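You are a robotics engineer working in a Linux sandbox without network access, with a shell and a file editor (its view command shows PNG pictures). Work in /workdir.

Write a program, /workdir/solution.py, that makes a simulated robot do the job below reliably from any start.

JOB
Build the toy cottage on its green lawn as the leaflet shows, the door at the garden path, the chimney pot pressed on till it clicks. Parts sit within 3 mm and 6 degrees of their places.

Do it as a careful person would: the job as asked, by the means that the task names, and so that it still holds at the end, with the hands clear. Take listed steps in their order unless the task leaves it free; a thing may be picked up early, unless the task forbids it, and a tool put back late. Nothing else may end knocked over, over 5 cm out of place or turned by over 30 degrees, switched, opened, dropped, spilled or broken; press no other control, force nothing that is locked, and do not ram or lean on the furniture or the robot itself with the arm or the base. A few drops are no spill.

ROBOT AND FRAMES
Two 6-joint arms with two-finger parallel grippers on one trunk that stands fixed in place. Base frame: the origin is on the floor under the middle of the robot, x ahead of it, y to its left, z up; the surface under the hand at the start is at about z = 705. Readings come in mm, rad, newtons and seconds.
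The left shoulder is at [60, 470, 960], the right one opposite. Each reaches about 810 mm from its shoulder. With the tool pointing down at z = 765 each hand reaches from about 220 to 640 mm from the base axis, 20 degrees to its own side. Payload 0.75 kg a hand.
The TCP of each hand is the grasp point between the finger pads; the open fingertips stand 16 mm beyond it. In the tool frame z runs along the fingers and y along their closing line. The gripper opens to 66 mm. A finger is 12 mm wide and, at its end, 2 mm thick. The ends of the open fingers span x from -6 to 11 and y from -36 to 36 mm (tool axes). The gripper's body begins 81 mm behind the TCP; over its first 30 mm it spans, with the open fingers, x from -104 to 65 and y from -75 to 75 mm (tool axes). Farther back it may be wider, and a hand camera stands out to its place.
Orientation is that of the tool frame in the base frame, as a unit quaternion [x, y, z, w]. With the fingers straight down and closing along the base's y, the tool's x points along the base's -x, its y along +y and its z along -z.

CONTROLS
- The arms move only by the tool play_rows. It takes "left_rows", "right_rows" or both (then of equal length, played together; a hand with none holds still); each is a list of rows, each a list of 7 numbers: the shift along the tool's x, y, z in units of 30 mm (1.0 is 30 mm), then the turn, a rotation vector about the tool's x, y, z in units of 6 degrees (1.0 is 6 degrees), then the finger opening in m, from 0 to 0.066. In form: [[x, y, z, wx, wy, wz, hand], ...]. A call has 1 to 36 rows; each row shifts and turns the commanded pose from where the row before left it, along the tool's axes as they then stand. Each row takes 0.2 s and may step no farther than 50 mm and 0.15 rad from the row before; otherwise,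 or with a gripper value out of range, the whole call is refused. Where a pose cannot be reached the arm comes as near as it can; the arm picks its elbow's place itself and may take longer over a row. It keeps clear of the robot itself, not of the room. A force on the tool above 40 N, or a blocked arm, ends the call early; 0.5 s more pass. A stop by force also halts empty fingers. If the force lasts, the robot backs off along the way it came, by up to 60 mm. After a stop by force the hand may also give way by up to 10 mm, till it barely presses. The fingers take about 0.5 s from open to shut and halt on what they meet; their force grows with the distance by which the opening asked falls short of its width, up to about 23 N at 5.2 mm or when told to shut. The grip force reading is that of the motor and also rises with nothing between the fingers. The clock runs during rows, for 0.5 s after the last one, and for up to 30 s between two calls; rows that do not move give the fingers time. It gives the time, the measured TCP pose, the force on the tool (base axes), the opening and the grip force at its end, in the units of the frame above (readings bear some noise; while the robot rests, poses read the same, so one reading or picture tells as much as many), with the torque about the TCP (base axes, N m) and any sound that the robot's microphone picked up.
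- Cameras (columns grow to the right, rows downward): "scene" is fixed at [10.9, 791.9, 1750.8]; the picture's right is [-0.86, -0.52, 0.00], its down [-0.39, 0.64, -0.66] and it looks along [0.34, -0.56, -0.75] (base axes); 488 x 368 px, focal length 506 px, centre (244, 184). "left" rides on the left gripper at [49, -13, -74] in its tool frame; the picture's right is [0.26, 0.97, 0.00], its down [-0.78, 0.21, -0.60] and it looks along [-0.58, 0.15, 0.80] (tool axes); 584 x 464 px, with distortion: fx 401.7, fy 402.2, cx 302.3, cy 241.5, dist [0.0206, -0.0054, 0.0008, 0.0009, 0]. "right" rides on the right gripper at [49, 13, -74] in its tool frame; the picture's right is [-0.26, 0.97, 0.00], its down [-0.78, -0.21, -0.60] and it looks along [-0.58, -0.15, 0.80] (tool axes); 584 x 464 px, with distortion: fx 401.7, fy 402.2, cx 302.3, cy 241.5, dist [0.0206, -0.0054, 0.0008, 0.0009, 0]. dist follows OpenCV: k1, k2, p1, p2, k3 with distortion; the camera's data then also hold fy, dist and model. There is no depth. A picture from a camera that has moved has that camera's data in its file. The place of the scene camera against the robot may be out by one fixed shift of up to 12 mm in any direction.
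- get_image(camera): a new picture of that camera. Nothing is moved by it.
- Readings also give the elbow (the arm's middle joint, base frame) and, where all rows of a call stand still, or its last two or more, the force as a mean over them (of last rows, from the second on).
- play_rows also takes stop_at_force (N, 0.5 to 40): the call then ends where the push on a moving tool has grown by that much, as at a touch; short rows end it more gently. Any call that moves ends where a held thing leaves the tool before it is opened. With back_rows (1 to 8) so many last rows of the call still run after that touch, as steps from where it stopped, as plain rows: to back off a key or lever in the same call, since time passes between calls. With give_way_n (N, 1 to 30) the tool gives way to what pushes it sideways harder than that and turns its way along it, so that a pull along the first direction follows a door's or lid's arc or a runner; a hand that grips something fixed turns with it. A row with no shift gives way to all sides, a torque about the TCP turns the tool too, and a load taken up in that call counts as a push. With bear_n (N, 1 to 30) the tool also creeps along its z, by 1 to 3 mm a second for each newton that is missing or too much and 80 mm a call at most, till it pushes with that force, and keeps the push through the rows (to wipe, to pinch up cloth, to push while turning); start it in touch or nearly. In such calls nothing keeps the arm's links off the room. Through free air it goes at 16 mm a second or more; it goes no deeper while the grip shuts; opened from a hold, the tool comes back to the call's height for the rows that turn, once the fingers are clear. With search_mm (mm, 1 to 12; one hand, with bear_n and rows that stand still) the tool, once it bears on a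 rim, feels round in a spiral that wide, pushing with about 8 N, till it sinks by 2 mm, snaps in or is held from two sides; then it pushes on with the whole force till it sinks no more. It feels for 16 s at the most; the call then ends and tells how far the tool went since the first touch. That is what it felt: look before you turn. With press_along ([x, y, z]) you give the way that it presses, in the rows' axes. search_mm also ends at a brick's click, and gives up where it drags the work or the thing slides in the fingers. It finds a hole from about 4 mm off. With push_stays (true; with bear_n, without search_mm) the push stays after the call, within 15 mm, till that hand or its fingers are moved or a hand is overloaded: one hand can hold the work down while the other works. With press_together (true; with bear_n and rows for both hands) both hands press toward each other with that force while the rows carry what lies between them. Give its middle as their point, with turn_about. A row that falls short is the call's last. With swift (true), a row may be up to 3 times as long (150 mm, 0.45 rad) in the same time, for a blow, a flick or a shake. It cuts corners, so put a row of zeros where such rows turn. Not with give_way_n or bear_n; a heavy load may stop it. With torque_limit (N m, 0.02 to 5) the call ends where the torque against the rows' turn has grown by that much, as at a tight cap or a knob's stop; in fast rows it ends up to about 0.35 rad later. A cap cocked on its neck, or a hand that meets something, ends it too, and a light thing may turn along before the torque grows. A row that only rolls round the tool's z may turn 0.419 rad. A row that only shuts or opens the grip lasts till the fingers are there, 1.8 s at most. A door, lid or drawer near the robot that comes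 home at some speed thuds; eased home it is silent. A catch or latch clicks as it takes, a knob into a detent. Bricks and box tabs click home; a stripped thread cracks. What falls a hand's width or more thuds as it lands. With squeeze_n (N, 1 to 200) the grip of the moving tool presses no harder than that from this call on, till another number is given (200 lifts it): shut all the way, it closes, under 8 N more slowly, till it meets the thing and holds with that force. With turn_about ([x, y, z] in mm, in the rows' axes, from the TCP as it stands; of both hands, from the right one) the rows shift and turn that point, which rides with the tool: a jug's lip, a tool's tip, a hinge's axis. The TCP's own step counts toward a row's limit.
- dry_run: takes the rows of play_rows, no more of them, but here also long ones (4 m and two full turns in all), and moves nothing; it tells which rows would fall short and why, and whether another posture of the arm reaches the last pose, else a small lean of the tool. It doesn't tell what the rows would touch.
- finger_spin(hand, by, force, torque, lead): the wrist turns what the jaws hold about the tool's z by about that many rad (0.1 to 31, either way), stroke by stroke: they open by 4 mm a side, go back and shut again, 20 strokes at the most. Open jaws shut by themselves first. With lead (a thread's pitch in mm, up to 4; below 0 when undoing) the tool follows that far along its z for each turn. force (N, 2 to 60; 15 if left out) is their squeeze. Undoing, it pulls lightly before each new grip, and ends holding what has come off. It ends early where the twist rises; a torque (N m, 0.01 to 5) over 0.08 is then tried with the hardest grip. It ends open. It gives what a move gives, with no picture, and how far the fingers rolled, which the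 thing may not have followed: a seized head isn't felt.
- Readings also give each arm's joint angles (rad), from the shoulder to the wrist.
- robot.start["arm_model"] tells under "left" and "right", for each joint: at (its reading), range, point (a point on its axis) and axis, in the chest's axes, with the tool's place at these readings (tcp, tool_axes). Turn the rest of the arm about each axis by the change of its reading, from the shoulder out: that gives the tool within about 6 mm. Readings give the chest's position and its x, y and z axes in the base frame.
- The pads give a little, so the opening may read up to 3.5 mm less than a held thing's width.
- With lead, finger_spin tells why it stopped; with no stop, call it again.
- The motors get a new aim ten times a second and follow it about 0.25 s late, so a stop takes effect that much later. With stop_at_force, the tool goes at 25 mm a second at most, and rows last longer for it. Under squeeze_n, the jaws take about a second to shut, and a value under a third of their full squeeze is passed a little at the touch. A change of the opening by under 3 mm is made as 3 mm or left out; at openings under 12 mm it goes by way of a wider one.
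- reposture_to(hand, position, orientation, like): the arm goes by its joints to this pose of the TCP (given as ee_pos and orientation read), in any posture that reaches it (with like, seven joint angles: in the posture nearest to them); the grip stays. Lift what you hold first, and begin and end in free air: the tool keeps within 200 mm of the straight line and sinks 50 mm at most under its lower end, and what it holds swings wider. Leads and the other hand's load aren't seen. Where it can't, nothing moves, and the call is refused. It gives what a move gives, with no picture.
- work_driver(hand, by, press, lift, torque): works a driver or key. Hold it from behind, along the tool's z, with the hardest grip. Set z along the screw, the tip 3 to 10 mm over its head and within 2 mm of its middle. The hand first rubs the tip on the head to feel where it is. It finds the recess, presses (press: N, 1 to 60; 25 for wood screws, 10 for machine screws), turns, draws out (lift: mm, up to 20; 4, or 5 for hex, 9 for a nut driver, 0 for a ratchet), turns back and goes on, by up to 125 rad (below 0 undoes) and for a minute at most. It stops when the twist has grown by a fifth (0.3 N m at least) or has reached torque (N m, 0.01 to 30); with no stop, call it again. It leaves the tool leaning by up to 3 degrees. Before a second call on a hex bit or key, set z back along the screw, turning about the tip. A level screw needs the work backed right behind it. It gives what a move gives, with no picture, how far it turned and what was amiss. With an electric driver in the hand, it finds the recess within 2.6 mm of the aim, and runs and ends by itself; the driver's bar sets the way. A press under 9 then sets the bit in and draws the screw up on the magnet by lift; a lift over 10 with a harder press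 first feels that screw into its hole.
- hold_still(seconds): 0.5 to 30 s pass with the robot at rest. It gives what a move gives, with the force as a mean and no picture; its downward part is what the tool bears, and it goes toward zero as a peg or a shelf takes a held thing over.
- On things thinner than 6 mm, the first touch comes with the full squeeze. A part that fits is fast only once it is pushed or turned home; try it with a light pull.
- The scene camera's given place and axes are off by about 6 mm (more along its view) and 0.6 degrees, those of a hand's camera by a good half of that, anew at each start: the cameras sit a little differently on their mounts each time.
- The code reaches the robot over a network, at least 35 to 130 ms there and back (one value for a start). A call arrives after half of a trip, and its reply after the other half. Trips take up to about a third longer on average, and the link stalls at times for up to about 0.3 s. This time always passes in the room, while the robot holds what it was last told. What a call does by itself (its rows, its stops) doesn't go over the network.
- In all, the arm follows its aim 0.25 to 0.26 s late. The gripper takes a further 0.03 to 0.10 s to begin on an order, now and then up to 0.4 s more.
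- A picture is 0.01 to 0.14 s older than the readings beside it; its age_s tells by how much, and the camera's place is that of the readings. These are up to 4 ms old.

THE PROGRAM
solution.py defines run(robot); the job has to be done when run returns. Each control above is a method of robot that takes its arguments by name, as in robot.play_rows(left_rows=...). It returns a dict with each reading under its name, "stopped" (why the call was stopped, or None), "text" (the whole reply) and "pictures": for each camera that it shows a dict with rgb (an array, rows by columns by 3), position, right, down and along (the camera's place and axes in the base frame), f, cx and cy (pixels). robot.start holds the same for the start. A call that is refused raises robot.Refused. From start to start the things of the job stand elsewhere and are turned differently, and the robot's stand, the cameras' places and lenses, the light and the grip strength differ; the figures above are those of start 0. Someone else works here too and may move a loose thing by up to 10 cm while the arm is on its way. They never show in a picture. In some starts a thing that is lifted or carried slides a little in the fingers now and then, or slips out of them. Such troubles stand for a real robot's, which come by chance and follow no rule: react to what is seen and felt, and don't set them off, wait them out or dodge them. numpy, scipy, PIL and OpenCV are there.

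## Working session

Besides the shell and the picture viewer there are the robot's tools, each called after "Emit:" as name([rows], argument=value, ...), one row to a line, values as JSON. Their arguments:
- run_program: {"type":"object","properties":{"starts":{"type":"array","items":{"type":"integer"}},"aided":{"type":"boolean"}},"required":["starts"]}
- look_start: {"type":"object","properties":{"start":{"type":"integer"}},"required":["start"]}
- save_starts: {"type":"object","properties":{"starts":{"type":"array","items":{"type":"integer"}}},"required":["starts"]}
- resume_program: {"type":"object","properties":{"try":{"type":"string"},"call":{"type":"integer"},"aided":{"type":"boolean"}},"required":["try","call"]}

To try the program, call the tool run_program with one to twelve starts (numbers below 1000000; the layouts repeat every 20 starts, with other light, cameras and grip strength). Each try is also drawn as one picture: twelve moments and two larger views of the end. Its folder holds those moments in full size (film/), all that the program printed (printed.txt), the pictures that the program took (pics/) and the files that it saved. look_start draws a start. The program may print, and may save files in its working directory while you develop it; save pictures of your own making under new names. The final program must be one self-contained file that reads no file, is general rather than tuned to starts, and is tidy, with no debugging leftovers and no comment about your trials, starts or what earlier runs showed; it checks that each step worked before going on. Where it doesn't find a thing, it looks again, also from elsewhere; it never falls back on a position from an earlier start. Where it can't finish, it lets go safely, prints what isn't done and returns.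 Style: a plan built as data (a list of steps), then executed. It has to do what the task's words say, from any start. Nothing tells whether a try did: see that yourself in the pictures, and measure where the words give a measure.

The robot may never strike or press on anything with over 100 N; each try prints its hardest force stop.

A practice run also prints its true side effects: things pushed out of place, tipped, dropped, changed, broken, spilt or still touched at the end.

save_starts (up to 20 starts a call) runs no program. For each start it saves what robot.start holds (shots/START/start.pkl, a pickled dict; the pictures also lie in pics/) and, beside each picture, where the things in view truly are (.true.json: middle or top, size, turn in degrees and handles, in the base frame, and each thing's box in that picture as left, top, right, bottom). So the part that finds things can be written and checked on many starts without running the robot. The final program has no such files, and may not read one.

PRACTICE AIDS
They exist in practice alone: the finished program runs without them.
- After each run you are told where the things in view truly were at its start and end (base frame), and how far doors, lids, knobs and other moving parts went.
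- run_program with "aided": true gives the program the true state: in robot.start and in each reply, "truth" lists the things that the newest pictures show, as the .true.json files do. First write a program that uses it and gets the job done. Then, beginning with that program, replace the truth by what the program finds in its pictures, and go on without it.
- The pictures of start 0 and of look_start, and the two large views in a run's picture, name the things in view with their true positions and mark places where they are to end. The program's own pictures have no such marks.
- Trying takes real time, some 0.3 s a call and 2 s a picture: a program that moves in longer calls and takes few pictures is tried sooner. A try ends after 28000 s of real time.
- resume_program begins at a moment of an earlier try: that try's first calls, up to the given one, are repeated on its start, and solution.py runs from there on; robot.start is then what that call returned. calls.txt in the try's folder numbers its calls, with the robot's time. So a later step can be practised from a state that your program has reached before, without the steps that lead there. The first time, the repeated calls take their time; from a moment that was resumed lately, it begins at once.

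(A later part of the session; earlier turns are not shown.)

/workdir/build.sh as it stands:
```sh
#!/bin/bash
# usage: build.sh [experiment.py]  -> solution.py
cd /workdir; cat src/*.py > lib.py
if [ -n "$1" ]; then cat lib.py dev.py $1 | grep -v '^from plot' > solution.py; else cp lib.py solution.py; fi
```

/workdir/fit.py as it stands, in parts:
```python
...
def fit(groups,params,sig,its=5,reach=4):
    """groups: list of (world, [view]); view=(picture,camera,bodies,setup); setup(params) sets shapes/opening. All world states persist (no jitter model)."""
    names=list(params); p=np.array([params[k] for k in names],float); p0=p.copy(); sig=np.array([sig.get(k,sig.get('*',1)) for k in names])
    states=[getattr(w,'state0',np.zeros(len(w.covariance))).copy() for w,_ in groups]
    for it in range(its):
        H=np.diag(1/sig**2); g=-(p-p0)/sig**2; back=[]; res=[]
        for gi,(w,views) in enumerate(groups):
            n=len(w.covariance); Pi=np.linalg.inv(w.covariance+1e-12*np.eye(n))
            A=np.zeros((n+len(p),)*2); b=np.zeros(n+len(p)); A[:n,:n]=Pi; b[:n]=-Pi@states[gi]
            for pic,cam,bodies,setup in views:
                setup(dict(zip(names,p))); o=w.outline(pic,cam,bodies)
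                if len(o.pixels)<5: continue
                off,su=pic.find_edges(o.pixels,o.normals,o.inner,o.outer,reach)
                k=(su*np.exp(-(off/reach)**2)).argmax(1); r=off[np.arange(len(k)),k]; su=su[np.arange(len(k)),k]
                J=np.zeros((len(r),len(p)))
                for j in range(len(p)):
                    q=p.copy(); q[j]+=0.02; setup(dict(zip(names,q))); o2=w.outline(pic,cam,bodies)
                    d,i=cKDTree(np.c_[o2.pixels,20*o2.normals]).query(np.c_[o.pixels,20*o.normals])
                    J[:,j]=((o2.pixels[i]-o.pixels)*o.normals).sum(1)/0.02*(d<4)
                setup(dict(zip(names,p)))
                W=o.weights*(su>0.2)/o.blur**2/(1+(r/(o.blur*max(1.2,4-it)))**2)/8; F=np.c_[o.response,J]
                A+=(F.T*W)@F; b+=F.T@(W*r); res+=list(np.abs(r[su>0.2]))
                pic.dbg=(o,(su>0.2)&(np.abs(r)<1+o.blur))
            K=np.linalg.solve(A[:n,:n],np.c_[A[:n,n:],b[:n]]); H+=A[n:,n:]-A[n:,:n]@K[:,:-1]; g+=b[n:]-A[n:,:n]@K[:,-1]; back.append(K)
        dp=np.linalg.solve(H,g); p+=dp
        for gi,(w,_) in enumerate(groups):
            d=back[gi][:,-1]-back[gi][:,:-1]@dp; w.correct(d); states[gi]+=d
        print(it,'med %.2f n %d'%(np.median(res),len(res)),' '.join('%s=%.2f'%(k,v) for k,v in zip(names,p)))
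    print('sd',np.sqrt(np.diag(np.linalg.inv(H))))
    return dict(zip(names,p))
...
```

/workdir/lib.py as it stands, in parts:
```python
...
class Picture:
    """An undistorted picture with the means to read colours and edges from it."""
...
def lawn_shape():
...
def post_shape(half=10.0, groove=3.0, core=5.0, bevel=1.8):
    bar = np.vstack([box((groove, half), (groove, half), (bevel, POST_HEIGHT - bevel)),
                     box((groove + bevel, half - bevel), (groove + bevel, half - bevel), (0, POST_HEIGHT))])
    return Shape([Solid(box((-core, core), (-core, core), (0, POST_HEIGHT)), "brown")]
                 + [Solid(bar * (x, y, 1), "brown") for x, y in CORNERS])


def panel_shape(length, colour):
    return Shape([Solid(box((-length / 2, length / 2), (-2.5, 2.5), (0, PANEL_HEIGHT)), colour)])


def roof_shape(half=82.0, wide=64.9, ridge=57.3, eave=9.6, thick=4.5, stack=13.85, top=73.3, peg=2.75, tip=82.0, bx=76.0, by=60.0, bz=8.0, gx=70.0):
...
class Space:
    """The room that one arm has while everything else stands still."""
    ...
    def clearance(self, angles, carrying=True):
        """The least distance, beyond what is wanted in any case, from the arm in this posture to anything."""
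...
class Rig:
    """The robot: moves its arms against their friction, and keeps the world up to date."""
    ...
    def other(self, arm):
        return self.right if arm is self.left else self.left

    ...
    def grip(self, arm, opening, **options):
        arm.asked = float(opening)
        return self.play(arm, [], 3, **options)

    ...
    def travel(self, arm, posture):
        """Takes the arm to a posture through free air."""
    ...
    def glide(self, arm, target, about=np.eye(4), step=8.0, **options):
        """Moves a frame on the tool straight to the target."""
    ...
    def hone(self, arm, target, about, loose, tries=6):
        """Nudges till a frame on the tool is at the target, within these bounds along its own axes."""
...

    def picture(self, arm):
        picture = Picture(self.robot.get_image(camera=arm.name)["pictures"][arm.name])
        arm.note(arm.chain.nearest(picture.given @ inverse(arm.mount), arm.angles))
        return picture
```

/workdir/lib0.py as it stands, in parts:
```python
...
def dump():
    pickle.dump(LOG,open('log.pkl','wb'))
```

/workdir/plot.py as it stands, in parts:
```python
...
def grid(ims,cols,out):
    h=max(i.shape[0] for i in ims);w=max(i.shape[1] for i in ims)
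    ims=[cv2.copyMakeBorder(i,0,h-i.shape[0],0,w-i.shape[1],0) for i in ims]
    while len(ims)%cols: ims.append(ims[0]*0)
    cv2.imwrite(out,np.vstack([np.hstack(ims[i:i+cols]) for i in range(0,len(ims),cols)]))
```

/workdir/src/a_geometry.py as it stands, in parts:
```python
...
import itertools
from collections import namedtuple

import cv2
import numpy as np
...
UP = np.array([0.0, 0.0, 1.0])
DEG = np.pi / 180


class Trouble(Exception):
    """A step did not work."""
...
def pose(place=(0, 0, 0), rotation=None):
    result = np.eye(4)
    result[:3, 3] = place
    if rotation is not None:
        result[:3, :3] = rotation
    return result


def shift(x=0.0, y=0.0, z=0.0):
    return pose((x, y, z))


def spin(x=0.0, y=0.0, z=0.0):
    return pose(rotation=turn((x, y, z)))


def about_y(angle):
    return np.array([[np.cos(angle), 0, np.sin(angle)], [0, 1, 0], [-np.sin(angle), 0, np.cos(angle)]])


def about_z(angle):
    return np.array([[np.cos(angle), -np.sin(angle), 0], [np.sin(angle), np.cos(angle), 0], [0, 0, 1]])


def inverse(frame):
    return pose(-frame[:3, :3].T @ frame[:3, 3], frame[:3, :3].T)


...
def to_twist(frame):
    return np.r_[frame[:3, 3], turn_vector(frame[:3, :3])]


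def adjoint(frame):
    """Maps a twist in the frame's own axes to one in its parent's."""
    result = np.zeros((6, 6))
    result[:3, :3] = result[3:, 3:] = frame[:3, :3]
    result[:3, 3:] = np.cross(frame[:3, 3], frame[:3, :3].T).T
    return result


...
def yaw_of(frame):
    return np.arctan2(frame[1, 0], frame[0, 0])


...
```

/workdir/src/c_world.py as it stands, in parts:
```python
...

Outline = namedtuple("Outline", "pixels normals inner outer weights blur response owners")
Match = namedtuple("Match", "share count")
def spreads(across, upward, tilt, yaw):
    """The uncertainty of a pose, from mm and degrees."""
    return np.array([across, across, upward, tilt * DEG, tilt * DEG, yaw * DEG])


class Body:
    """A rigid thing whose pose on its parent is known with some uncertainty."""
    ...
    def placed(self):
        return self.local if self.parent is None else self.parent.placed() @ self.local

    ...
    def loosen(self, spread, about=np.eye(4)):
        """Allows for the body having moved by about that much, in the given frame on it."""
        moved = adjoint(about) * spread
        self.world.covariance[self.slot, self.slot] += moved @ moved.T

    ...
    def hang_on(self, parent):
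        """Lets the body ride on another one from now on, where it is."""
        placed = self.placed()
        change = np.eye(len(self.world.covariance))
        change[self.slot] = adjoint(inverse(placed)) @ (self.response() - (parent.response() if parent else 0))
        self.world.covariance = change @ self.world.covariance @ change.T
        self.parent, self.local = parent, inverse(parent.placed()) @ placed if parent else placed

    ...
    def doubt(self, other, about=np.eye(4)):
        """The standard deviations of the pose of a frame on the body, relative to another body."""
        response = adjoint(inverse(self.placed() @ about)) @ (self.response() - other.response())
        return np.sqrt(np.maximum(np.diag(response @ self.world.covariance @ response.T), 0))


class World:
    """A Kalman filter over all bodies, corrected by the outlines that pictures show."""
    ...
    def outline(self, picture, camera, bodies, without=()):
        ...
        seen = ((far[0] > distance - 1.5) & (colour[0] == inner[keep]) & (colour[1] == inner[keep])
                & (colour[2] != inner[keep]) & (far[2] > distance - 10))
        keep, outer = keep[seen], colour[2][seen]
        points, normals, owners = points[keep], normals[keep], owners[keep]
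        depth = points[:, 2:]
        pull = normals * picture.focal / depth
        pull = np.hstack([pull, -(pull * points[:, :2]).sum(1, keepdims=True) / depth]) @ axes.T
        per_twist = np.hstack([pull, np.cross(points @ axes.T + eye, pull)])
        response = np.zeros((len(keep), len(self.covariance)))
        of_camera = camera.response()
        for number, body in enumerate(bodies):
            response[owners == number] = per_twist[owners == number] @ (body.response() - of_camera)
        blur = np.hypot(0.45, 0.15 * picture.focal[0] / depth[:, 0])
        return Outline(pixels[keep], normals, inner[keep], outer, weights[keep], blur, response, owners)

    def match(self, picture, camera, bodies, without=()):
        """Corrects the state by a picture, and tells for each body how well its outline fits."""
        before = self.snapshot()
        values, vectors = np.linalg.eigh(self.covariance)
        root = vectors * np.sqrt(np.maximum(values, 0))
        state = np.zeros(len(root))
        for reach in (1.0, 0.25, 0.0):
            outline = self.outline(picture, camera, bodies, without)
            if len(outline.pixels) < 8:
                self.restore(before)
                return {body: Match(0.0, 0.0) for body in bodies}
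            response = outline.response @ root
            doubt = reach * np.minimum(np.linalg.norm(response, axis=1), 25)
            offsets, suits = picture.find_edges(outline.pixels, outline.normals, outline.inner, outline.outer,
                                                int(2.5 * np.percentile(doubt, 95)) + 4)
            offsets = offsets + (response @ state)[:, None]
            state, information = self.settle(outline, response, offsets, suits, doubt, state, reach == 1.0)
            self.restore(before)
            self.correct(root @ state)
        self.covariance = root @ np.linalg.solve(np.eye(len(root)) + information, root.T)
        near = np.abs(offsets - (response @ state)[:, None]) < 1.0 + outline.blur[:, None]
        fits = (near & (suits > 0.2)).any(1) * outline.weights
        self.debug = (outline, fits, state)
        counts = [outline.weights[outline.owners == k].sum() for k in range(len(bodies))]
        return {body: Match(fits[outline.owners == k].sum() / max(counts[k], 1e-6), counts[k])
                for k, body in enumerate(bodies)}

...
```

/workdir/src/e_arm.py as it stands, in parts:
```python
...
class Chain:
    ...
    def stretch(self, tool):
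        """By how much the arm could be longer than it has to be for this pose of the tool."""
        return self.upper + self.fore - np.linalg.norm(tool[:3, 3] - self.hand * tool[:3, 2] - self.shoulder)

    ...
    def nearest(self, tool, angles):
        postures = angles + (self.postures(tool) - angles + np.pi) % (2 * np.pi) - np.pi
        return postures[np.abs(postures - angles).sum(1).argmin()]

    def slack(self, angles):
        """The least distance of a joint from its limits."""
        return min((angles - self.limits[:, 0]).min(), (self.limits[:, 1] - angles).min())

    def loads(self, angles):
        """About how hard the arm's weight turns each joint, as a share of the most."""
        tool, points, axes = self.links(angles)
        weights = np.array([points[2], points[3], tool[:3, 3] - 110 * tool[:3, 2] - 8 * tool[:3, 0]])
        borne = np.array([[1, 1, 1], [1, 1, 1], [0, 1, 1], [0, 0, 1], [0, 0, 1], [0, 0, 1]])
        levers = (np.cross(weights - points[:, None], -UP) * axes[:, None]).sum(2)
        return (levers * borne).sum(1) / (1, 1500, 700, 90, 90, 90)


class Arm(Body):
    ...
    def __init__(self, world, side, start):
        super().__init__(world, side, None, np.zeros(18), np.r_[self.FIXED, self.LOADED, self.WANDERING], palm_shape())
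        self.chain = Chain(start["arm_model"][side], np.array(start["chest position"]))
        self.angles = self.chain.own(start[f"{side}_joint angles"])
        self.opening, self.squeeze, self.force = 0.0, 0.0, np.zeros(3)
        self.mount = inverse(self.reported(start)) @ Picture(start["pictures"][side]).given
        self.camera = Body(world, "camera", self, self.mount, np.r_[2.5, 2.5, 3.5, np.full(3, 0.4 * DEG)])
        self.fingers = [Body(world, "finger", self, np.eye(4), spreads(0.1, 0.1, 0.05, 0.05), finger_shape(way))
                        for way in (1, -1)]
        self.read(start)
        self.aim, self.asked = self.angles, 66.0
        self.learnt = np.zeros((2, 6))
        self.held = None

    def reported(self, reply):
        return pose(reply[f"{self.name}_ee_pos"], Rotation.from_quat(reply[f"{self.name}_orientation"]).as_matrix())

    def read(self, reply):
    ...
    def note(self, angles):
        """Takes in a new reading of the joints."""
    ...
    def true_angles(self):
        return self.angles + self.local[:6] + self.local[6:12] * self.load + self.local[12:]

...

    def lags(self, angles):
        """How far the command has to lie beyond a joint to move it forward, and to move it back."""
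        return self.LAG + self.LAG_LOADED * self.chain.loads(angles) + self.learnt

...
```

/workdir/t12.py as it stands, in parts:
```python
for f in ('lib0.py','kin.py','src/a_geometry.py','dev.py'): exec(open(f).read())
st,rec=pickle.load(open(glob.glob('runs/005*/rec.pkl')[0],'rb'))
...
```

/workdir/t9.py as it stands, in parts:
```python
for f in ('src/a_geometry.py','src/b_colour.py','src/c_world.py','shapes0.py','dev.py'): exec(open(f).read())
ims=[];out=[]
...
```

```bash
cd /workdir; python3 - <<'E'
s=open('src/c_world.py').read()
s=s.replace('"pixels normals inner outer weights blur response owners"','"pixels normals inner outer weights blur per_twist owners"')
s=s.replace('''        response = np.zeros((len(keep), len(self.covariance)))
        of_camera = camera.response()
        for number, body in enumerate(bodies):
            response[owners == number] = per_twist[owners == number] @ (body.response() - of_camera)
        blur = np.hypot(0.45, 0.15 * picture.focal[0] / depth[:, 0])
        return Outline(pixels[keep], normals, inner[keep], outer, weights[keep], blur, response, owners)
''','''        blur = np.hypot(0.45, 0.15 * picture.focal[0] / depth[:, 0])
        return Outline(pixels[keep], normals, inner[keep], outer, weights[keep], blur, per_twist, owners)

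    def response(self, outline, camera, bodies):
        """How many pixels each point of the outline moves for each unit of error in the state."""
        result, of_camera = np.zeros((len(outline.owners), len(self.covariance))), camera.response()
        for number, body in enumerate(bodies):
            result[outline.owners == number] = outline.per_twist[outline.owners == number] @ (body.response() - of_camera)
        return result

    def insight(self, picture, camera, bodies, frame):
        """For each body, the information on its twist in this frame that a picture would give."""
        outline = self.outline(picture, camera, bodies)
        rows = outline.per_twist @ adjoint(frame) * (np.sqrt(outline.weights / self.POINTS_ALIKE) / outline.blur)[:, None]
        return np.array([rows[outline.owners == k].T @ rows[outline.owners == k] for k in range(len(bodies))])
''')
s=s.replace("response = outline.response @ root","response = self.response(outline, camera, bodies) @ root")
open('src/c_world.py','w').write(s)
s=open('fit.py').read()
s=s.replace("F=np.c_[o.response,J]","F=np.c_[w.response(o,cam,bodies),J]")
open('fit.py','w').write(s)
s=open('src/a_geometry.py').read()
s=s.replace("from collections import namedtuple\n","from collections import namedtuple\nfrom contextlib import contextmanager\n")
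s=s.replace("DEG = np.pi / 180\n","DOWNWARD = np.diag([-1.0, 1.0, -1.0, 1.0])\nDEG = np.pi / 180\n")
open('src/a_geometry.py','w').write(s)
s=open('src/e_arm.py').read()
s=s.replace('''        self.mount = inverse(self.reported(start)) @ Picture(start["pictures"][side]).given
''','''        self.picture = Picture(start["pictures"][side])
        self.mount = inverse(self.reported(start)) @ self.picture.given
''')
s=s.replace('''    def lags(self, angles):''','''    @contextmanager
    def imagined(self, posture):
        """Has the arm stand in this posture, in thought."""
        angles = self.angles
        self.angles = angles + posture - self.true_angles()
        try:
            yield
        finally:
            self.angles = angles

    def postures(self, tool):
        """The postures that give this pose of the tool and leave the joints room, each with its awkwardness."""
        if self.chain.stretch(tool) < 8:
            return []
        return [(posture, self.chain.awkwardness(posture)) for posture in self.chain.postures(tool)
                if self.chain.slack(posture) > 0.1 and abs(posture[4]) > 0.25]

    def lags(self, angles):''')
s=s.replace('''    def loads(self, angles):''','''    def awkwardness(self, angles):
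        """Grows near a straight elbow, a straight wrist and the joints' limits, and with a twisted forearm."""
        straight = max(0.0, 1 - self.stretch(self.tool(angles)) / 40)
        return (2 * straight ** 2 + 2 * max(0.0, 1 - abs(angles[4]) / 0.6) ** 2
                + 2 * max(0.0, 1 - self.slack(angles) / 0.35) ** 2 + 0.25 * angles[3] ** 2 + 0.3 * (angles[4] < 0))

    def loads(self, angles):''')
open('src/e_arm.py','w').write(s)
s=open('src/f_rig.py').read()
s=s[:s.index('    def picture(self, arm):')]+'''    def shoot(self, arm):
        """Takes a picture with the arm's camera, which its own fingers help to calibrate."""
        arm.picture = Picture(self.robot.get_image(camera=arm.name)["pictures"][arm.name])
        arm.note(arm.chain.nearest(arm.picture.given @ inverse(arm.mount), arm.angles))
        return arm.picture

    def see(self, arm, bodies):
        return self.world.match(self.shoot(arm), arm.camera, bodies)

    def vantage(self, arm, bodies, focus, loose, space=None, known=0.0, distances=(185, 250)):
        """A free posture from which the arm's camera tells best how the bodies lie at the focus."""
        space, options = space or Space(self, arm, opening=66), []
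        to_tool = spin(x=-0.06) @ inverse(arm.camera.local)
        for azimuth, tilt, roll, distance in itertools.product(range(0, 360, 24), (15, 32, 47, 60), range(0, 360, 36),
                                                               distances):
            axes = about_z(azimuth * DEG) @ about_y(np.pi - tilt * DEG) @ about_z(roll * DEG)
            tool = pose(focus[:3, 3] - distance * axes[:, 2], axes) @ to_tool
            options += [(cost + 0.15 * np.abs(posture - arm.angles).sum(), (azimuth, tilt, distance), posture)
                        for posture, cost in arm.postures(tool)]
        best, tried = (np.inf, None), {}
        for cost, place, posture in sorted(options, key=lambda option: option[0]):
            if cost > best[0] or sum(tried.values()) > 150:
                break
            if tried.get(place, 0) < 2:
                tried[place] = tried.get(place, 0) + 1
                if space.clearance(posture) >= 20:
                    with arm.imagined(posture):
                        information = known + self.world.insight(arm.picture, arm.camera, bodies, focus)
                    left = np.linalg.inv(information * np.outer(loose, loose) + np.eye(6) / 25)
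                    best = min(best, (cost + 1.5 * np.log(0.3 + np.einsum("kii", left).sum()) + 2, posture),
                               key=lambda option: option[0])
        if best[1] is None:
            raise Trouble(f"the {arm.name} arm finds no place to look from")
        return best[1]
'''
open('src/f_rig.py','w').write(s)
E
cat > dev.py <<'E'
import pickle,json,time,glob,sys
from plot import *
def draw(picture,world,title='',scale=1.0,o=None):
    im=(255*(picture.rgb.clip(0,255)[...,::-1]/255.)**0.65).astype(np.uint8).copy()
    im=cv2.resize(im,None,fx=scale,fy=scale,interpolation=cv2.INTER_CUBIC)
    o,f=o or world.debug[:2]
    for p,k in zip(o.pixels,f):
        q=tuple(np.round(((p+.5)*scale-.5)*16).astype(int)); cv2.circle(im,q,14,(255,255,0) if k else (0,0,255),-1,cv2.LINE_AA,4)
    cv2.putText(im,title,(3,14),0,.45,(0,255,255)); return im
np.set_printoptions(precision=2,suppress=True,linewidth=170)
E
cat > trace.py <<'E'
# ---- development tracing
TR={'n':0,'steer':[],'calls':0,'truth':None,'log':open('trace.txt','w'),'t0':time.process_time()}
def say(*a): print(*a,file=TR['log'],flush=True)
def tw(t): return np.r_[t[:3],t[3:]/DEG]
_match=World.match
def match(self,picture,camera,bodies,*a,**k):
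    before=[b.placed() for b in bodies]; self.debug=None
    r=_match(self,picture,camera,bodies,*a,**k); TR['n']+=1
    txt=' '.join('%s %.2f/%d'%(b.name,m.share,m.count) for b,m in r.items())
    say('  match d%03d call %d'%(TR['n'],TR['calls']),camera.parent.name,txt)
    if self.debug: cv2.imwrite('d%03d.jpg'%TR['n'],draw(picture,self,'%d %s'%(TR['n'],txt)),[1,90])
    return r
World.match=match
_call=Rig.call
def call(self,control,**k):
    r=_call(self,control,**k); TR['calls']+=1
    extra=[l for l in r['text'].split('\n') if l.strip() and not l.startswith(('left_','right_','clock','chest','truth'))]
    if r['stopped'] or extra: say('  call',TR['calls'],control,'stopped',r['stopped'],str(extra)[:400])
    return r
Rig.call=call
_shoot=Rig.shoot
def shoot(self,arm):
    TR['calls']+=1; return _shoot(self,arm)
Rig.shoot=shoot
_steer=Rig.steer
def steer(self,arm,goals,*a,**k):
    a0,aim0=arm.angles,arm.aim; r=_steer(self,arm,goals,*a,**k); TR['steer'].append((arm.name,a0,aim0,goals[-1],arm.aim,arm.angles,arm.load,len(goals),arm.force)); return r
Rig.steer=steer
def truth(robot,name):
    return [t for t in robot.start['truth'] if name in t['name']]
def true_pose(t,dz=0): return pose((t['centre'][0],t['centre'][1],t['foot_top_z'][0]+dz),about_z(t['yaw']*DEG))
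def finish(): pickle.dump(TR['steer'],open('steer.pkl','wb')); say('cpu',time.process_time()-TR['t0'])
E
sed -i 's/cat lib.py dev.py \$1/cat lib.py dev.py trace.py $1/' build.sh; mv trace.py tracing.py; sed -i 's/trace.py/tracing.py/' build.sh
cat > ex7.py <<'E'
def setup(robot):
    rig=Rig(robot); w=rig.world
    sp=spreads(1,.3,.3,1)
    lawn=Body(w,'lawn',None,true_pose(truth(robot,'lawn')[0],22),sp,lawn_shape())
    ps=post_shape()
    posts=[Body(w,'post',None,true_pose(t),sp,ps) for t in sorted(truth(robot,'post'),key=lambda t:t['centre'][0])]
    panels=[Body(w,c,None,true_pose(t),sp,panel_shape(t['size'][0],c)) for t in sorted(truth(robot,'panel'),key=lambda t:t['centre'][0]) for c in ['blue' if 'blue' in t['name'] else 'yellow' if 'yellow' in t['name'] else 'white']]
    roof=Body(w,'roof',None,true_pose(truth(robot,'roof')[0]),sp,roof_shape())
    rig.back=np.mean([p.local[0,3] for p in posts])+150
    for a in rig.arms: w.match(a.picture,a.camera,a.fingers)
    return rig,lawn,posts,panels,roof
def best(arm,tool): return min(arm.postures(tool),key=lambda o:o[1])[0]
def goto(rig,arm,tool): rig.travel(arm,best(arm,tool))
def pick(rig,arm,part,G,opening,seen,lift):
    rig.grip(arm,opening)
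    goto(rig,arm,shift(z=50)@part.placed()@G); rig.see(arm,seen+arm.fingers)
    rig.glide(arm,shift(z=25)@part.placed()@G); rig.see(arm,seen+arm.fingers)
    rig.hone(arm,shift(z=25)@part.placed()@G,np.eye(4),spreads(.7,1.5,.7,.7))
    rig.glide(arm,part.placed()@G); say(rig.hone(arm,part.placed()@G,np.eye(4),spreads(.7,1.5,.7,.7))); rig.see(arm,seen+arm.fingers)
    say('before grip',tw(to_twist(inverse(part.placed()@G)@arm.placed())))
    rig.grip(arm,0); say('held',arm.opening,arm.squeeze)
    part.hang_on(arm); arm.held=part; part.loosen(spreads(1,.5,1,1),G)
    rig.see(arm,[part]+arm.fingers); say('in hand',tw(to_twist(part.local@G)))
    rig.glide(arm,shift(z=lift)@arm.placed()); say('held',arm.opening,arm.squeeze,arm.force); part.loosen(spreads(1,.5,1,1),G)
    rig.see(arm,[part]+arm.fingers); say('in hand',tw(to_twist(part.local@G)))
def show(rig,arm,part,focus,at,views):
    o=rig.other(arm)
    for T in views:
        goto(rig,arm,T); part.loosen(spreads(.3,.3,.3,.3)); rig.see(o,[part]+arm.fingers); say('in hand',tw(to_twist(part.local)),arm.opening)
def run(robot):
  try:
    rig,lawn,posts,panels,roof=setup(robot); L,R=rig.arms; loose=spreads(.3,1,.4,.4)
    goto(rig,R,shift(330,-330,980)@DOWNWARD)
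    rig.travel(L,rig.vantage(L,[lawn],lawn.placed(),loose,distances=(300,))); rig.see(L,[lawn]+L.fingers)
    rig.travel(L,rig.vantage(L,posts,posts[1].placed()@shift(z=80),loose,distances=(250,))); rig.see(L,posts+panels+L.fingers)
    post=posts[1]; G=shift(z=92)@spin(z=np.pi/2)@DOWNWARD@shift(x=-4)
    pick(rig,L,post,G,40,posts+panels,120)
    goto(rig,L,shift(380,200,990)@DOWNWARD)
    rig.travel(R,rig.vantage(R,[lawn],lawn.placed(),loose,distances=(300,))); rig.see(R,[lawn]+R.fingers)
    # horizontal camera looking along +y
    def cam(p,az,el): return pose(p,about_z(az*DEG)@about_y((90+el)*DEG)@about_z(np.pi/2))@inverse(R.camera.local)
    goto(rig,R,cam((380,20,900),90,0))
    show(rig,L,post,None,None,[shift(380,170,980)@spin(z=a)@DOWNWARD for a in (0,.8)]+[shift(380,220,930)@spin(x=-.9)@DOWNWARD])
    goto(rig,R,shift(330,-330,980)@DOWNWARD)
    # put it in a socket
    S=lawn.placed()@shift(-55,40,0); S=S@spin(z=np.round((yaw_of(post.placed())-yaw_of(S))/(np.pi/2))*np.pi/2)
    goto(rig,L,shift(z=40)@S@inverse(post.local))
    rig.travel(R,rig.vantage(R,[lawn,post],S,loose))
    for h in (15,4):
        for a in (R,L): rig.see(a,[lawn,post])
        T=lambda h:shift(z=h)@lawn.placed()@shift(-55,40,0)@spin(z=np.round((yaw_of(post.placed())-yaw_of(lawn.placed()))/(np.pi/2))*np.pi/2)
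        rig.glide(L,T(h),post.local); say(rig.hone(L,T(h),post.local,spreads(.5,1.5,.5,.7)),tw(to_twist(inverse(T(h))@post.placed())),tw(post.doubt(lawn)))
    for h in (0,-4,-8,-12,-16,-20,-24):
        rig.glide(L,T(h),post.local); say(h,tw(to_twist(inverse(T(0))@post.placed())),L.force,L.opening)
    for a in (R,L): post.loosen(spreads(.5,1,.5,.5)); rig.see(a,[lawn,post])
    say(h,tw(to_twist(inverse(T(0))@post.placed())))
    rig.grip(L,36); post.hang_on(lawn); L.held=None; post.loosen(spreads(.5,1,1,1))
    rig.glide(L,shift(z=60)@L.placed())
    for a in (R,L): rig.see(a,[lawn,post])
    say('seated',tw(to_twist(inverse(T(0))@post.placed())),tw(post.doubt(lawn)))
    goto(rig,R,shift(330,-330,980)@DOWNWARD)
    panel=panels[1]; G=shift(z=72)@DOWNWARD@shift(x=-4)
    pick(rig,L,panel,G,25,posts+panels,120)
    goto(rig,L,shift(380,200,990)@DOWNWARD)
    goto(rig,R,cam((380,0,910),90,0))
    show(rig,L,panel,None,None,[shift(380,190,980)@spin(z=a)@DOWNWARD for a in (0,1.0,2.2,3.1)])
    goto(rig,R,shift(330,-330,980)@DOWNWARD)
  finally: finish()
E
./build.sh ex7.py
```

```text
(no output)
```

Emit:
run_program(starts=[1], aided=true)

```text
start 1: the program crashed; ended at 41 s after 35 calls; force stops 0; side effects: cottage post is still touched; picture: runs/008_start1/film.png
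truly, at the start (base frame, mm): cottage lawn middle [355.0, 84.0, 716.0], turned -83.0 degrees; grooved corner post middle [253.0, 271.0, 760.0], turned -93.0 degrees; grooved corner post middle [305.0, 268.0, 760.0], turned -93.0 degrees; grooved corner post middle [357.0, 266.0, 760.0], turned -93.0 degrees; grooved corner post middle [409.0, 263.0, 760.0], turned -93.0 degrees; cottage blue window panel middle [365.0, 406.0, 748.0], turned -93.0 degrees; cottage short side panel middle [257.0, 411.0, 748.0], turned -93.0 degrees; cottage short side panel middle [419.0, 403.0, 748.0], turned -93.0 degrees; cottage yellow door panel middle [311.0, 408.0, 748.0], turned -93.0 degrees; cottage roof middle [305.0, -269.0, 752.0], turned 138.0 degrees; chimney pot middle [347.0, -426.0, 714.0], turned 89.0 degrees; wooden play tray middle [336.0, 362.0, 716.0], turned -93.0 degrees; blue stacking ring middle [535.0, -170.0, 714.0], turned -90.0 degrees; wooden play tray middle [314.0, -242.0, 712.0], turned -88.0 degrees; green stacking ring middle [615.0, -115.0, 714.0], turned -90.0 degrees; leaflet middle [655.0, 186.0, 838.0], turned -87.0 degrees
truly, at the end (base frame, mm): cottage lawn middle [355.0, 84.0, 716.0], turned -83.0 degrees; grooved corner post middle [253.0, 271.0, 760.0], turned -93.0 degrees; grooved corner post middle [378.0, 168.0, 925.0], turned -44.0 degrees; grooved corner post middle [357.0, 266.0, 760.0], turned -93.0 degrees; grooved corner post middle [409.0, 263.0, 760.0], turned -93.0 degrees; cottage blue window panel middle [365.0, 406.0, 748.0], turned -93.0 degrees; cottage short side panel middle [257.0, 411.0, 748.0], turned -93.0 degrees; cottage short side panel middle [419.0, 403.0, 748.0], turned -93.0 degrees; cottage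 yellow door panel middle [311.0, 408.0, 748.0], turned -93.0 degrees; cottage roof middle [305.0, -269.0, 752.0], turned 138.0 degrees; chimney pot middle [347.0, -426.0, 714.0], turned 89.0 degrees; leaflet middle [655.0, 186.0, 838.0], turned -87.0 degrees; wooden play tray middle [336.0, 362.0, 716.0], turned -93.0 degrees; blue stacking ring middle [535.0, -170.0, 714.0], turned -90.0 degrees; green stacking ring middle [615.0, -115.0, 714.0], turned -90.0 degrees; wooden play tray middle [314.0, -242.0, 712.0], turned -88.0 degrees
Traceback (most recent call last):
  File "solution.py", line 1072, in run
    show(rig,L,post,None,None,[shift(380,170,980)@spin(z=a)@DOWNWARD for a in (0,.8)]+[shift(380,220,930)@spin(x=-.9)@DOWNWARD])
    ~~~~^^^^^^^^^^^^^^^^^^^^^^^^^^^^^^^^^^^^^^^^^^^^^^^^^^^^^^^^^^^^^^^^^^^^^^^^^^^^^^^^^^^^^^^^^^^^^^^^^^^^^^^^^^^^^^^^^^^^^^^^
  File "solution.py", line 1058, in show
    goto(rig,arm,T); part.loosen(spreads(.3,.3,.3,.3)); rig.see(o,[part]+arm.fingers); say('in hand',tw(to_twist(part.local)),arm.opening)
    ~~~~^^^^^^^^^^^
  File "solution.py", line 1042, in goto
    def goto(rig,arm,tool): rig.travel(arm,best(arm,tool))
                            ~~~~~~~~~~^^^^^^^^^^^^^^^^^^^^
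  File "solution.py", line 911, in travel
    for stage in Space(self, arm).route(arm.true_angles(), posture):
                 ~~~~~~~~~~~~~~~~~~~~~~^^^^^^^^^^^^^^^^^^^^^^^^^^^^
  File "solution.py", line 840, in route
    raise Trouble(f"the {self.arm.name} arm finds no free way")
<run_path>.Trouble: the left arm finds no free way
```

```bash
cd /workdir; cat > dm.py <<'E'
import sys,glob,cv2
from plot import grid
d=sorted(glob.glob('runs/%s*'%sys.argv[1]))[0]; 
def idx(a):
    if '-' in a: x,y=a.split('-'); return range(int(x),int(y)+1)
    return [int(a)]
ims=[cv2.imread('%s/d%03d.jpg'%(d,i)) for a in sys.argv[3:] for i in idx(a)]; ims=[i for i in ims if i is not None]
grid(ims,int(sys.argv[2]),'v/m1.png')
E
cat runs/008_start1/trace.txt; python3 dm.py 008 4 3-14
```

```text
  match d001 call 0 left finger 0.78/68 finger 0.97/75
  match d002 call 0 right finger 0.97/71 finger 1.00/68
  match d003 call 3 left lawn 0.98/226 finger 1.00/68 finger 1.00/75
  match d004 call 5 left post 0.83/45 post 0.82/34 post 0.79/45 post 0.78/48 white 0.43/20 yellow 1.00/26 blue 0.51/42 white 0.82/10 finger 0.99/68 finger 0.71/75
  call 6 play_rows stopped None ["left joints allow a turn about the tool's z of: [2.443, -3.491]"]
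  match d005 call 8 left post 0.00/0 post 0.81/72 post 0.96/54 post 0.97/72 white 0.00/0 yellow 0.73/36 blue 0.19/25 white 0.00/0 finger 1.00/80 finger 1.00/84
  call 9 play_rows stopped None ["left joints allow a turn about the tool's z of: [3.665, -2.443]"]
  match d006 call 10 left post 0.00/0 post 0.79/80 post 0.86/63 post 0.91/81 white 0.00/0 yellow 0.85/32 blue 0.00/14 white 0.00/0 finger 0.94/80 finger 1.00/84
  call 11 play_rows stopped None ["left joints allow a turn about the tool's z of: [3.665, -2.443]"]
  call 12 play_rows stopped None ["left joints allow a turn about the tool's z of: [3.665, -2.443]"]
  call 13 play_rows stopped None ["left joints allow a turn about the tool's z of: [3.665, -2.443]"]
True
  match d007 call 14 left post 0.00/0 post 0.79/97 post 0.87/65 post 0.88/74 white 0.00/0 yellow 0.88/23 blue 0.00/4 white 0.00/0 finger 1.00/80 finger 0.83/84
before grip [ 0.23 -0.51  0.71  0.04  0.05 -0.02]
  call 15 play_rows stopped None ["left joints allow a turn about the tool's z of: [3.665, -2.443]"]
held 19.1 32.7
  match d008 call 16 left post 0.67/94 finger 0.92/59 finger 0.88/72
in hand [-0.19  0.25 -0.88 -0.2  -0.21  0.31]
  call 17 play_rows stopped None ["left joints allow a turn about the tool's z of: [3.665, -2.443]"]
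held 19.1 32.8 [-0.7 -0.5 -8.3]
  match d009 call 18 left post 0.45/88 finger 1.00/58 finger 0.93/74
in hand [ 0.31  0.58 -0.86  0.19 -0.7  -0.45]
  match d010 call 21 right lawn 0.95/216 finger 1.00/71 finger 1.00/68
  match d011 call 29 right post 0.86/91 finger 1.00/1 finger 1.00/7
in hand [   3.26    0.21   91.03 -126.44  126.88   -1.2 ] 19.1
  match d012 call 35 right post 0.82/95 finger 1.00/0 finger 0.88/8
in hand [   3.25    0.24   91.15 -126.42  126.8    -1.14] 19.1
cpu 4.554502953999999[ WARN:0@0.027] global loadsave.cpp:275 findDecoder imread_('runs/008_start1/d013.jpg'): can't open/read file: check file path/integrity
[ WARN:0@0.027] global loadsave.cpp:275 findDecoder imread_('runs/008_start1/d014.jpg'): can't open/read file: check file path/integrity
```

View /workdir/v/m1.png

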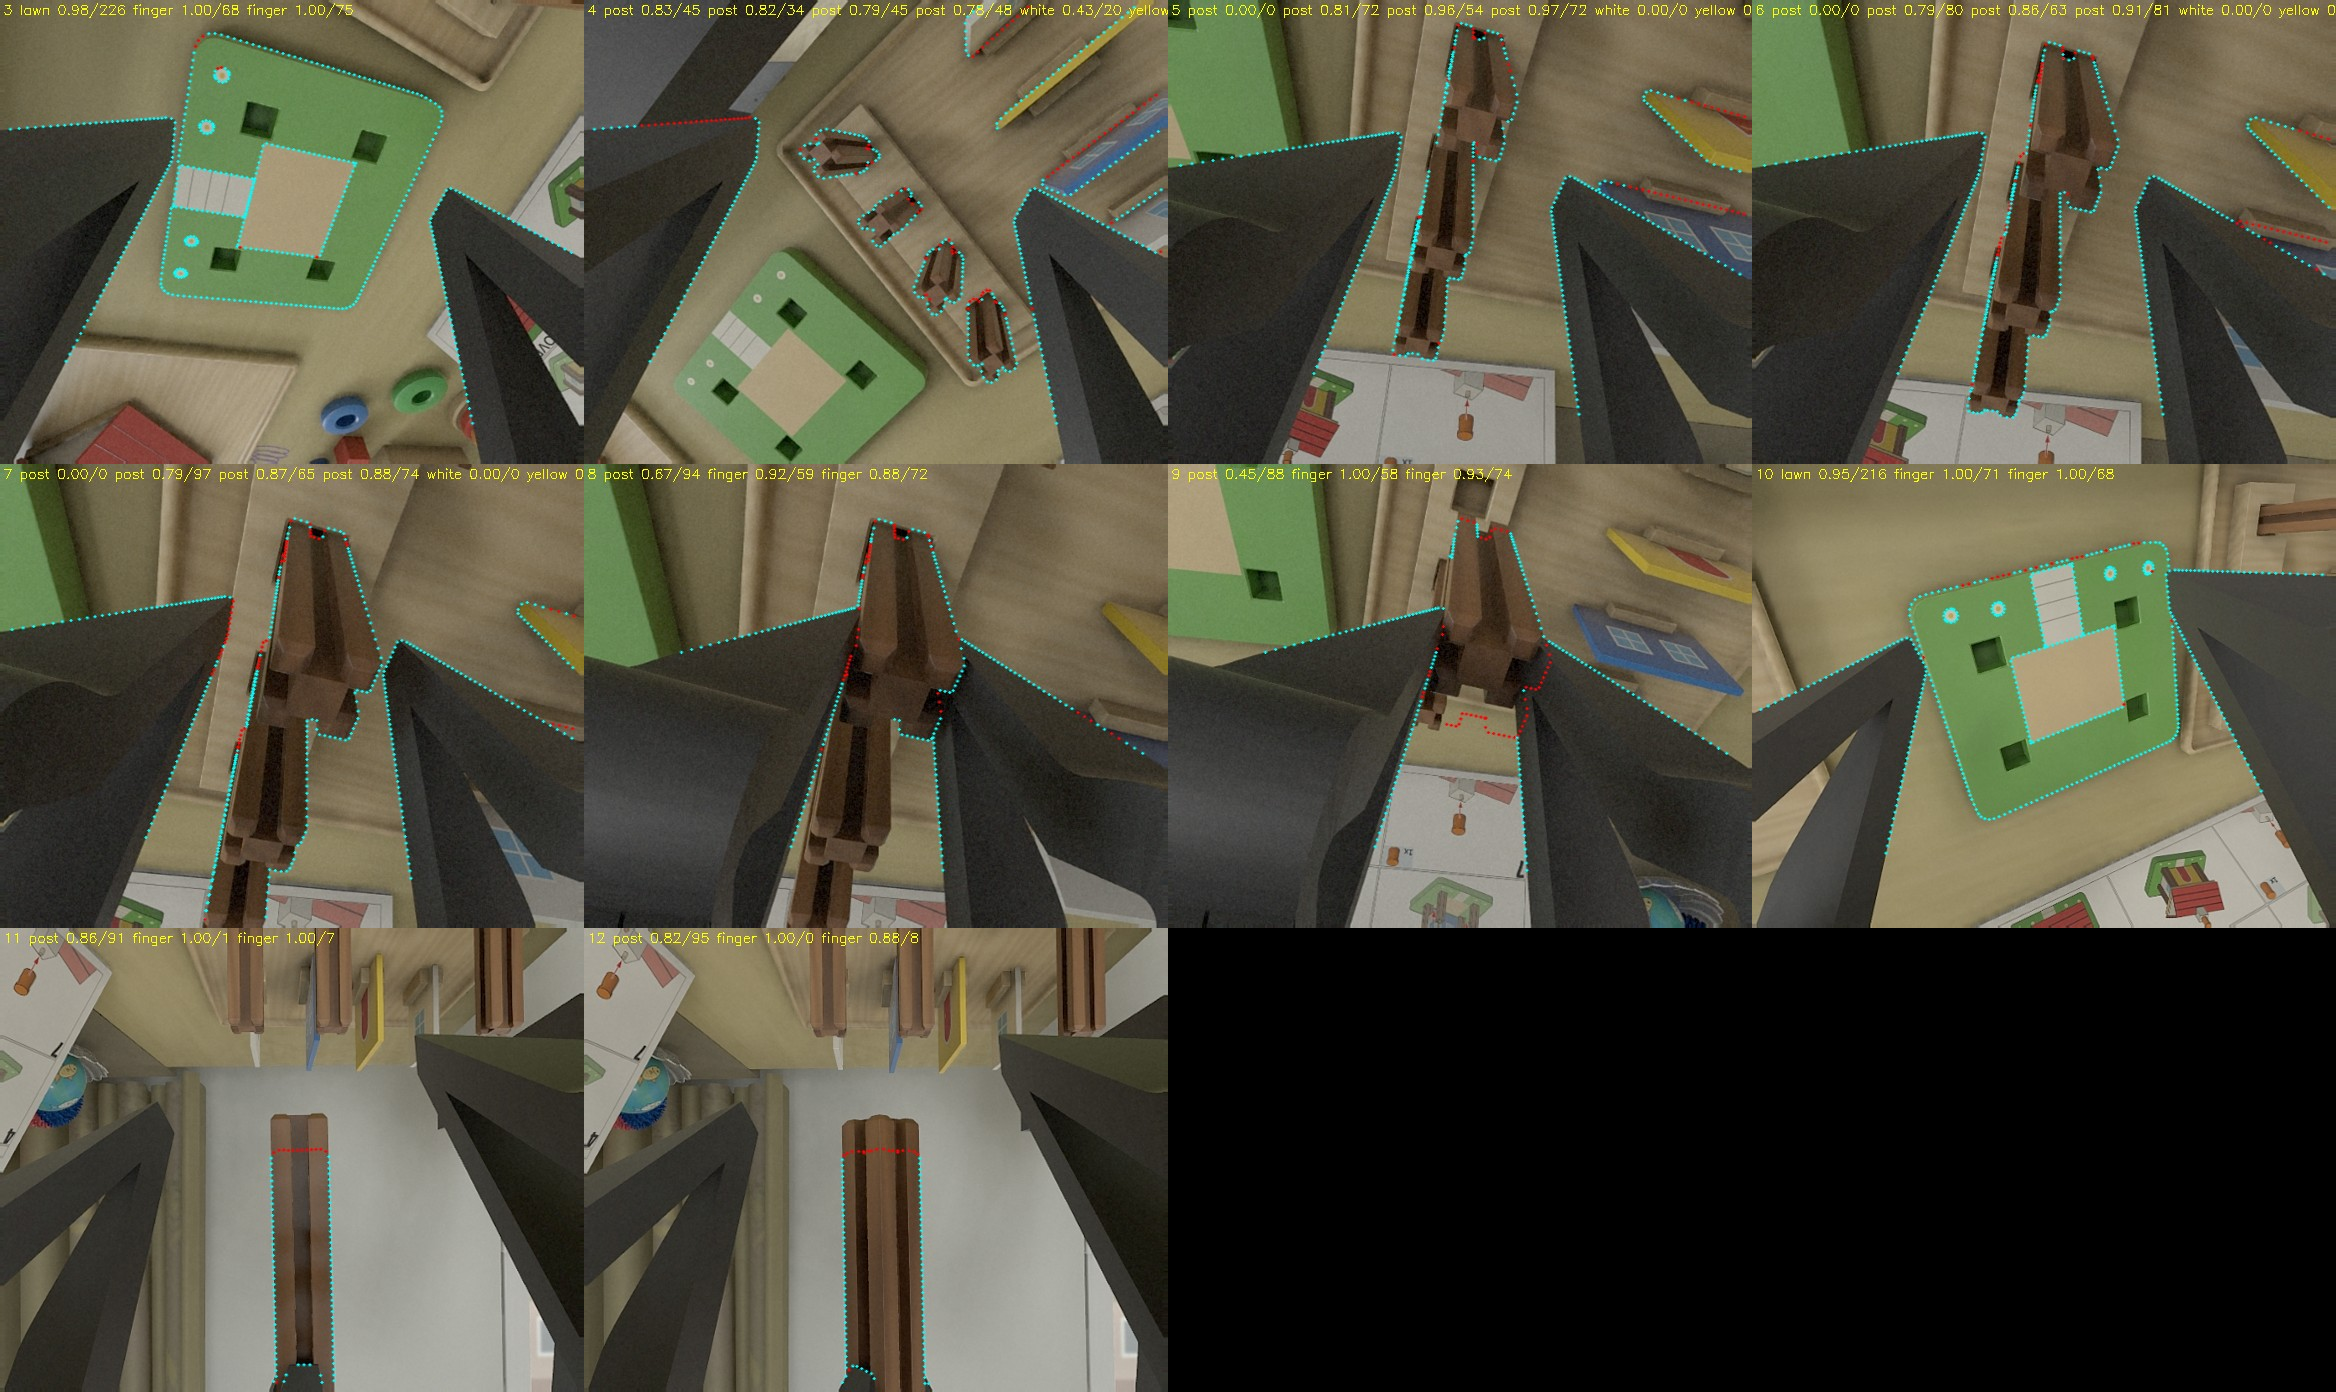

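```bash
cd /workdir; sed -i "s/not l.startswith(('left_','right_','clock','chest','truth'))/not l.startswith(('left_','right_','clock','chest','truth','left joints','right joints'))/" tracing.py; python3 - <<'E'
s=open('ex7.py').read()
s=s.replace('''    rig.glide(arm,shift(z=lift)@arm.placed()); say('held',arm.opening,arm.squeeze,arm.force); part.loosen(spreads(1,.5,1,1),G)
    rig.see(arm,[part]+arm.fingers); say('in hand',tw(to_twist(part.local@G)))
''','''    T=arm.placed()
    for h in (4,8,12,16,22,30,60,lift):
        rig.glide(arm,shift(z=h)@T); part.loosen(np.array([2,.2,5,.005,.04,.005]),G)
        rig.see(arm,[part]+arm.fingers); say(h,'off',tw(to_twist(inverse(shift(z=h)@T)@arm.placed())),arm.opening,arm.squeeze,arm.force,'in hand',tw(to_twist(part.local@G)))
''')
s=s.replace("show(rig,L,post,None,None,[shift(380,170,980)@spin(z=a)@DOWNWARD for a in (0,.8)]+[shift(380,220,930)@spin(x=-.9)@DOWNWARD])","show(rig,L,post,None,None,[shift(380,190,980)@spin(z=a)@DOWNWARD for a in (0,)])")
s=s.replace("cam((380,0,910),90,0)","cam((380,-30,910),90,0)")
open('ex7.py','w').write(s)
E
./build.sh ex7.py
```

```text
(no output)
```

Emit:
run_program(starts=[1], aided=true)

```text
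start 1: the program crashed; ended at 48 s after 44 calls; force stops 0; side effects: cottage post is still touched; picture: runs/009_start1/film.png
truly, at the start (base frame, mm): cottage lawn middle [355.0, 84.0, 716.0], turned -83.0 degrees; grooved corner post middle [253.0, 271.0, 760.0], turned -93.0 degrees; grooved corner post middle [305.0, 268.0, 760.0], turned -93.0 degrees; grooved corner post middle [357.0, 266.0, 760.0], turned -93.0 degrees; grooved corner post middle [409.0, 263.0, 760.0], turned -93.0 degrees; cottage blue window panel middle [365.0, 406.0, 748.0], turned -93.0 degrees; cottage short side panel middle [257.0, 411.0, 748.0], turned -93.0 degrees; cottage short side panel middle [419.0, 403.0, 748.0], turned -93.0 degrees; cottage yellow door panel middle [311.0, 408.0, 748.0], turned -93.0 degrees; cottage roof middle [305.0, -269.0, 752.0], turned 138.0 degrees; chimney pot middle [347.0, -426.0, 714.0], turned 89.0 degrees; wooden play tray middle [336.0, 362.0, 716.0], turned -93.0 degrees; blue stacking ring middle [535.0, -170.0, 714.0], turned -90.0 degrees; wooden play tray middle [314.0, -242.0, 712.0], turned -88.0 degrees; green stacking ring middle [615.0, -115.0, 714.0], turned -90.0 degrees; leaflet middle [655.0, 186.0, 838.0], turned -87.0 degrees
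truly, at the end (base frame, mm): cottage lawn middle [355.0, 84.0, 716.0], turned -83.0 degrees; grooved corner post middle [253.0, 271.0, 760.0], turned -93.0 degrees; grooved corner post middle [389.0, 145.0, 816.0], turned -83.0 degrees; grooved corner post middle [357.0, 266.0, 760.0], turned -93.0 degrees; grooved corner post middle [409.0, 263.0, 760.0], turned -93.0 degrees; cottage blue window panel middle [365.0, 406.0, 748.0], turned -93.0 degrees; cottage short side panel middle [257.0, 411.0, 748.0], turned -93.0 degrees; cottage short side panel middle [419.0, 403.0, 748.0], turned -93.0 degrees; cottage yellow door panel middle [311.0, 408.0, 748.0], turned -93.0 degrees; cottage roof middle [305.0, -269.0, 752.0], turned 138.0 degrees; chimney pot middle [347.0, -426.0, 714.0], turned 89.0 degrees; wooden play tray middle [336.0, 362.0, 716.0], turned -93.0 degrees; leaflet middle [655.0, 186.0, 838.0], turned -87.0 degrees; wooden play tray middle [314.0, -242.0, 712.0], turned -88.0 degrees; blue cylinder block middle [558.0, -293.0, 724.0], turned -73.0 degrees; green hexagon block middle [558.0, -399.0, 724.0], turned -39.0 degrees
Traceback (most recent call last):
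  File "solution.py", line 1079, in run
    rig.travel(R,rig.vantage(R,[lawn,post],S,loose))
                 ~~~~~~~~~~~^^^^^^^^^^^^^^^^^^^^^^^
  File "solution.py", line 987, in vantage
    raise Trouble(f"the {arm.name} arm finds no place to look from")
<run_path>.Trouble: the right arm finds no place to look from
```

```bash
cd /workdir; tail -n +8 runs/009_start1/trace.txt | cut -c1-200
```

```text
  match d007 call 14 left post 0.00/0 post 0.78/97 post 0.87/65 post 0.87/74 white 0.00/0 yellow 0.96/23 blue 0.00/5 white 0.00/0 finger 1.00/80 finger 0.85/84
before grip [ 0.42 -0.77 -0.16  0.06  0.02  0.34]
held 19.1 32.7
  match d008 call 16 left post 0.68/97 finger 0.93/60 finger 0.84/73
in hand [-0.12  0.15 -0.3  -0.69 -0.19  0.02]
  match d009 call 18 left post 0.68/100 finger 0.92/60 finger 0.92/73
4 off [ 0.6   0.64  1.8  -0.07  0.18 -0.01] 19.1 32.8 [-2.   0.5 -9. ] in hand [-0.35  0.15  0.02 -1.1  -0.26  0.33]
  match d010 call 20 left post 0.77/100 finger 0.85/61 finger 0.90/72
8 off [ 0.38  0.17 -0.26 -0.08  0.18 -0.03] 19.1 33.3 [-1.   1.4 -9. ] in hand [-0.57  0.2   0.39 -0.85  0.7   0.3 ]
  match d011 call 22 left post 0.68/100 finger 0.82/61 finger 0.89/72
12 off [-0.14 -0.2  -0.35 -0.05  0.14 -0.09] 19.1 32.8 [ 0.   1.4 -9.6] in hand [-0.54  0.13  0.3  -0.57  1.4   0.18]
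  match d012 call 24 left post 0.79/96 finger 0.88/60 finger 0.85/73
16 off [-1.01 -0.68 -1.48  0.3  -0.35  0.28] 19.1 32.9 [ 7.5 -7.1 -6.7] in hand [-0.21  0.08 -0.2  -0.56  0.55 -0.01]
  match d013 call 26 left post 0.77/98 finger 0.87/60 finger 0.85/73
22 off [ 0.12  0.15 -0.38 -0.25 -0.    0.16] 19.1 33.4 [ 2.3  0.2 -6.9] in hand [-0.57  0.29  0.33 -0.62  0.55  0.09]
  match d014 call 28 left post 0.82/97 finger 0.98/60 finger 0.86/73
30 off [-0.33 -0.09 -0.6   0.1  -0.51 -0.23] 19.1 33.1 [ 3.2  0.4 -8.5] in hand [-0.36  0.21 -0.03 -0.49  0.57  0.05]
  match d015 call 30 left post 0.84/94 finger 0.98/61 finger 0.92/72
60 off [ 0.9  -0.18  0.81  0.03  0.14 -0.33] 19.1 32.9 [-0.9  1.5 -9.4] in hand [-0.33  0.11 -0.01 -0.55  0.54  0.1 ]
  match d016 call 32 left post 0.89/90 finger 0.98/61 finger 0.92/72
120 off [-0.5   0.49  1.8  -0.16  0.19 -0.14] 19.1 32.8 [-0.3 -1.5 -8. ] in hand [-0.27  0.06 -0.12 -0.67  0.44  0.1 ]
  match d017 call 35 right lawn 0.95/216 finger 1.00/71 finger 1.00/68
  match d018 call 41 right post 0.95/95 finger 1.00/4 finger 1.00/13
in hand [   4.42    1.13   91.71  126.98 -126.76    0.68] 19.1
cpu 4.650025472
```

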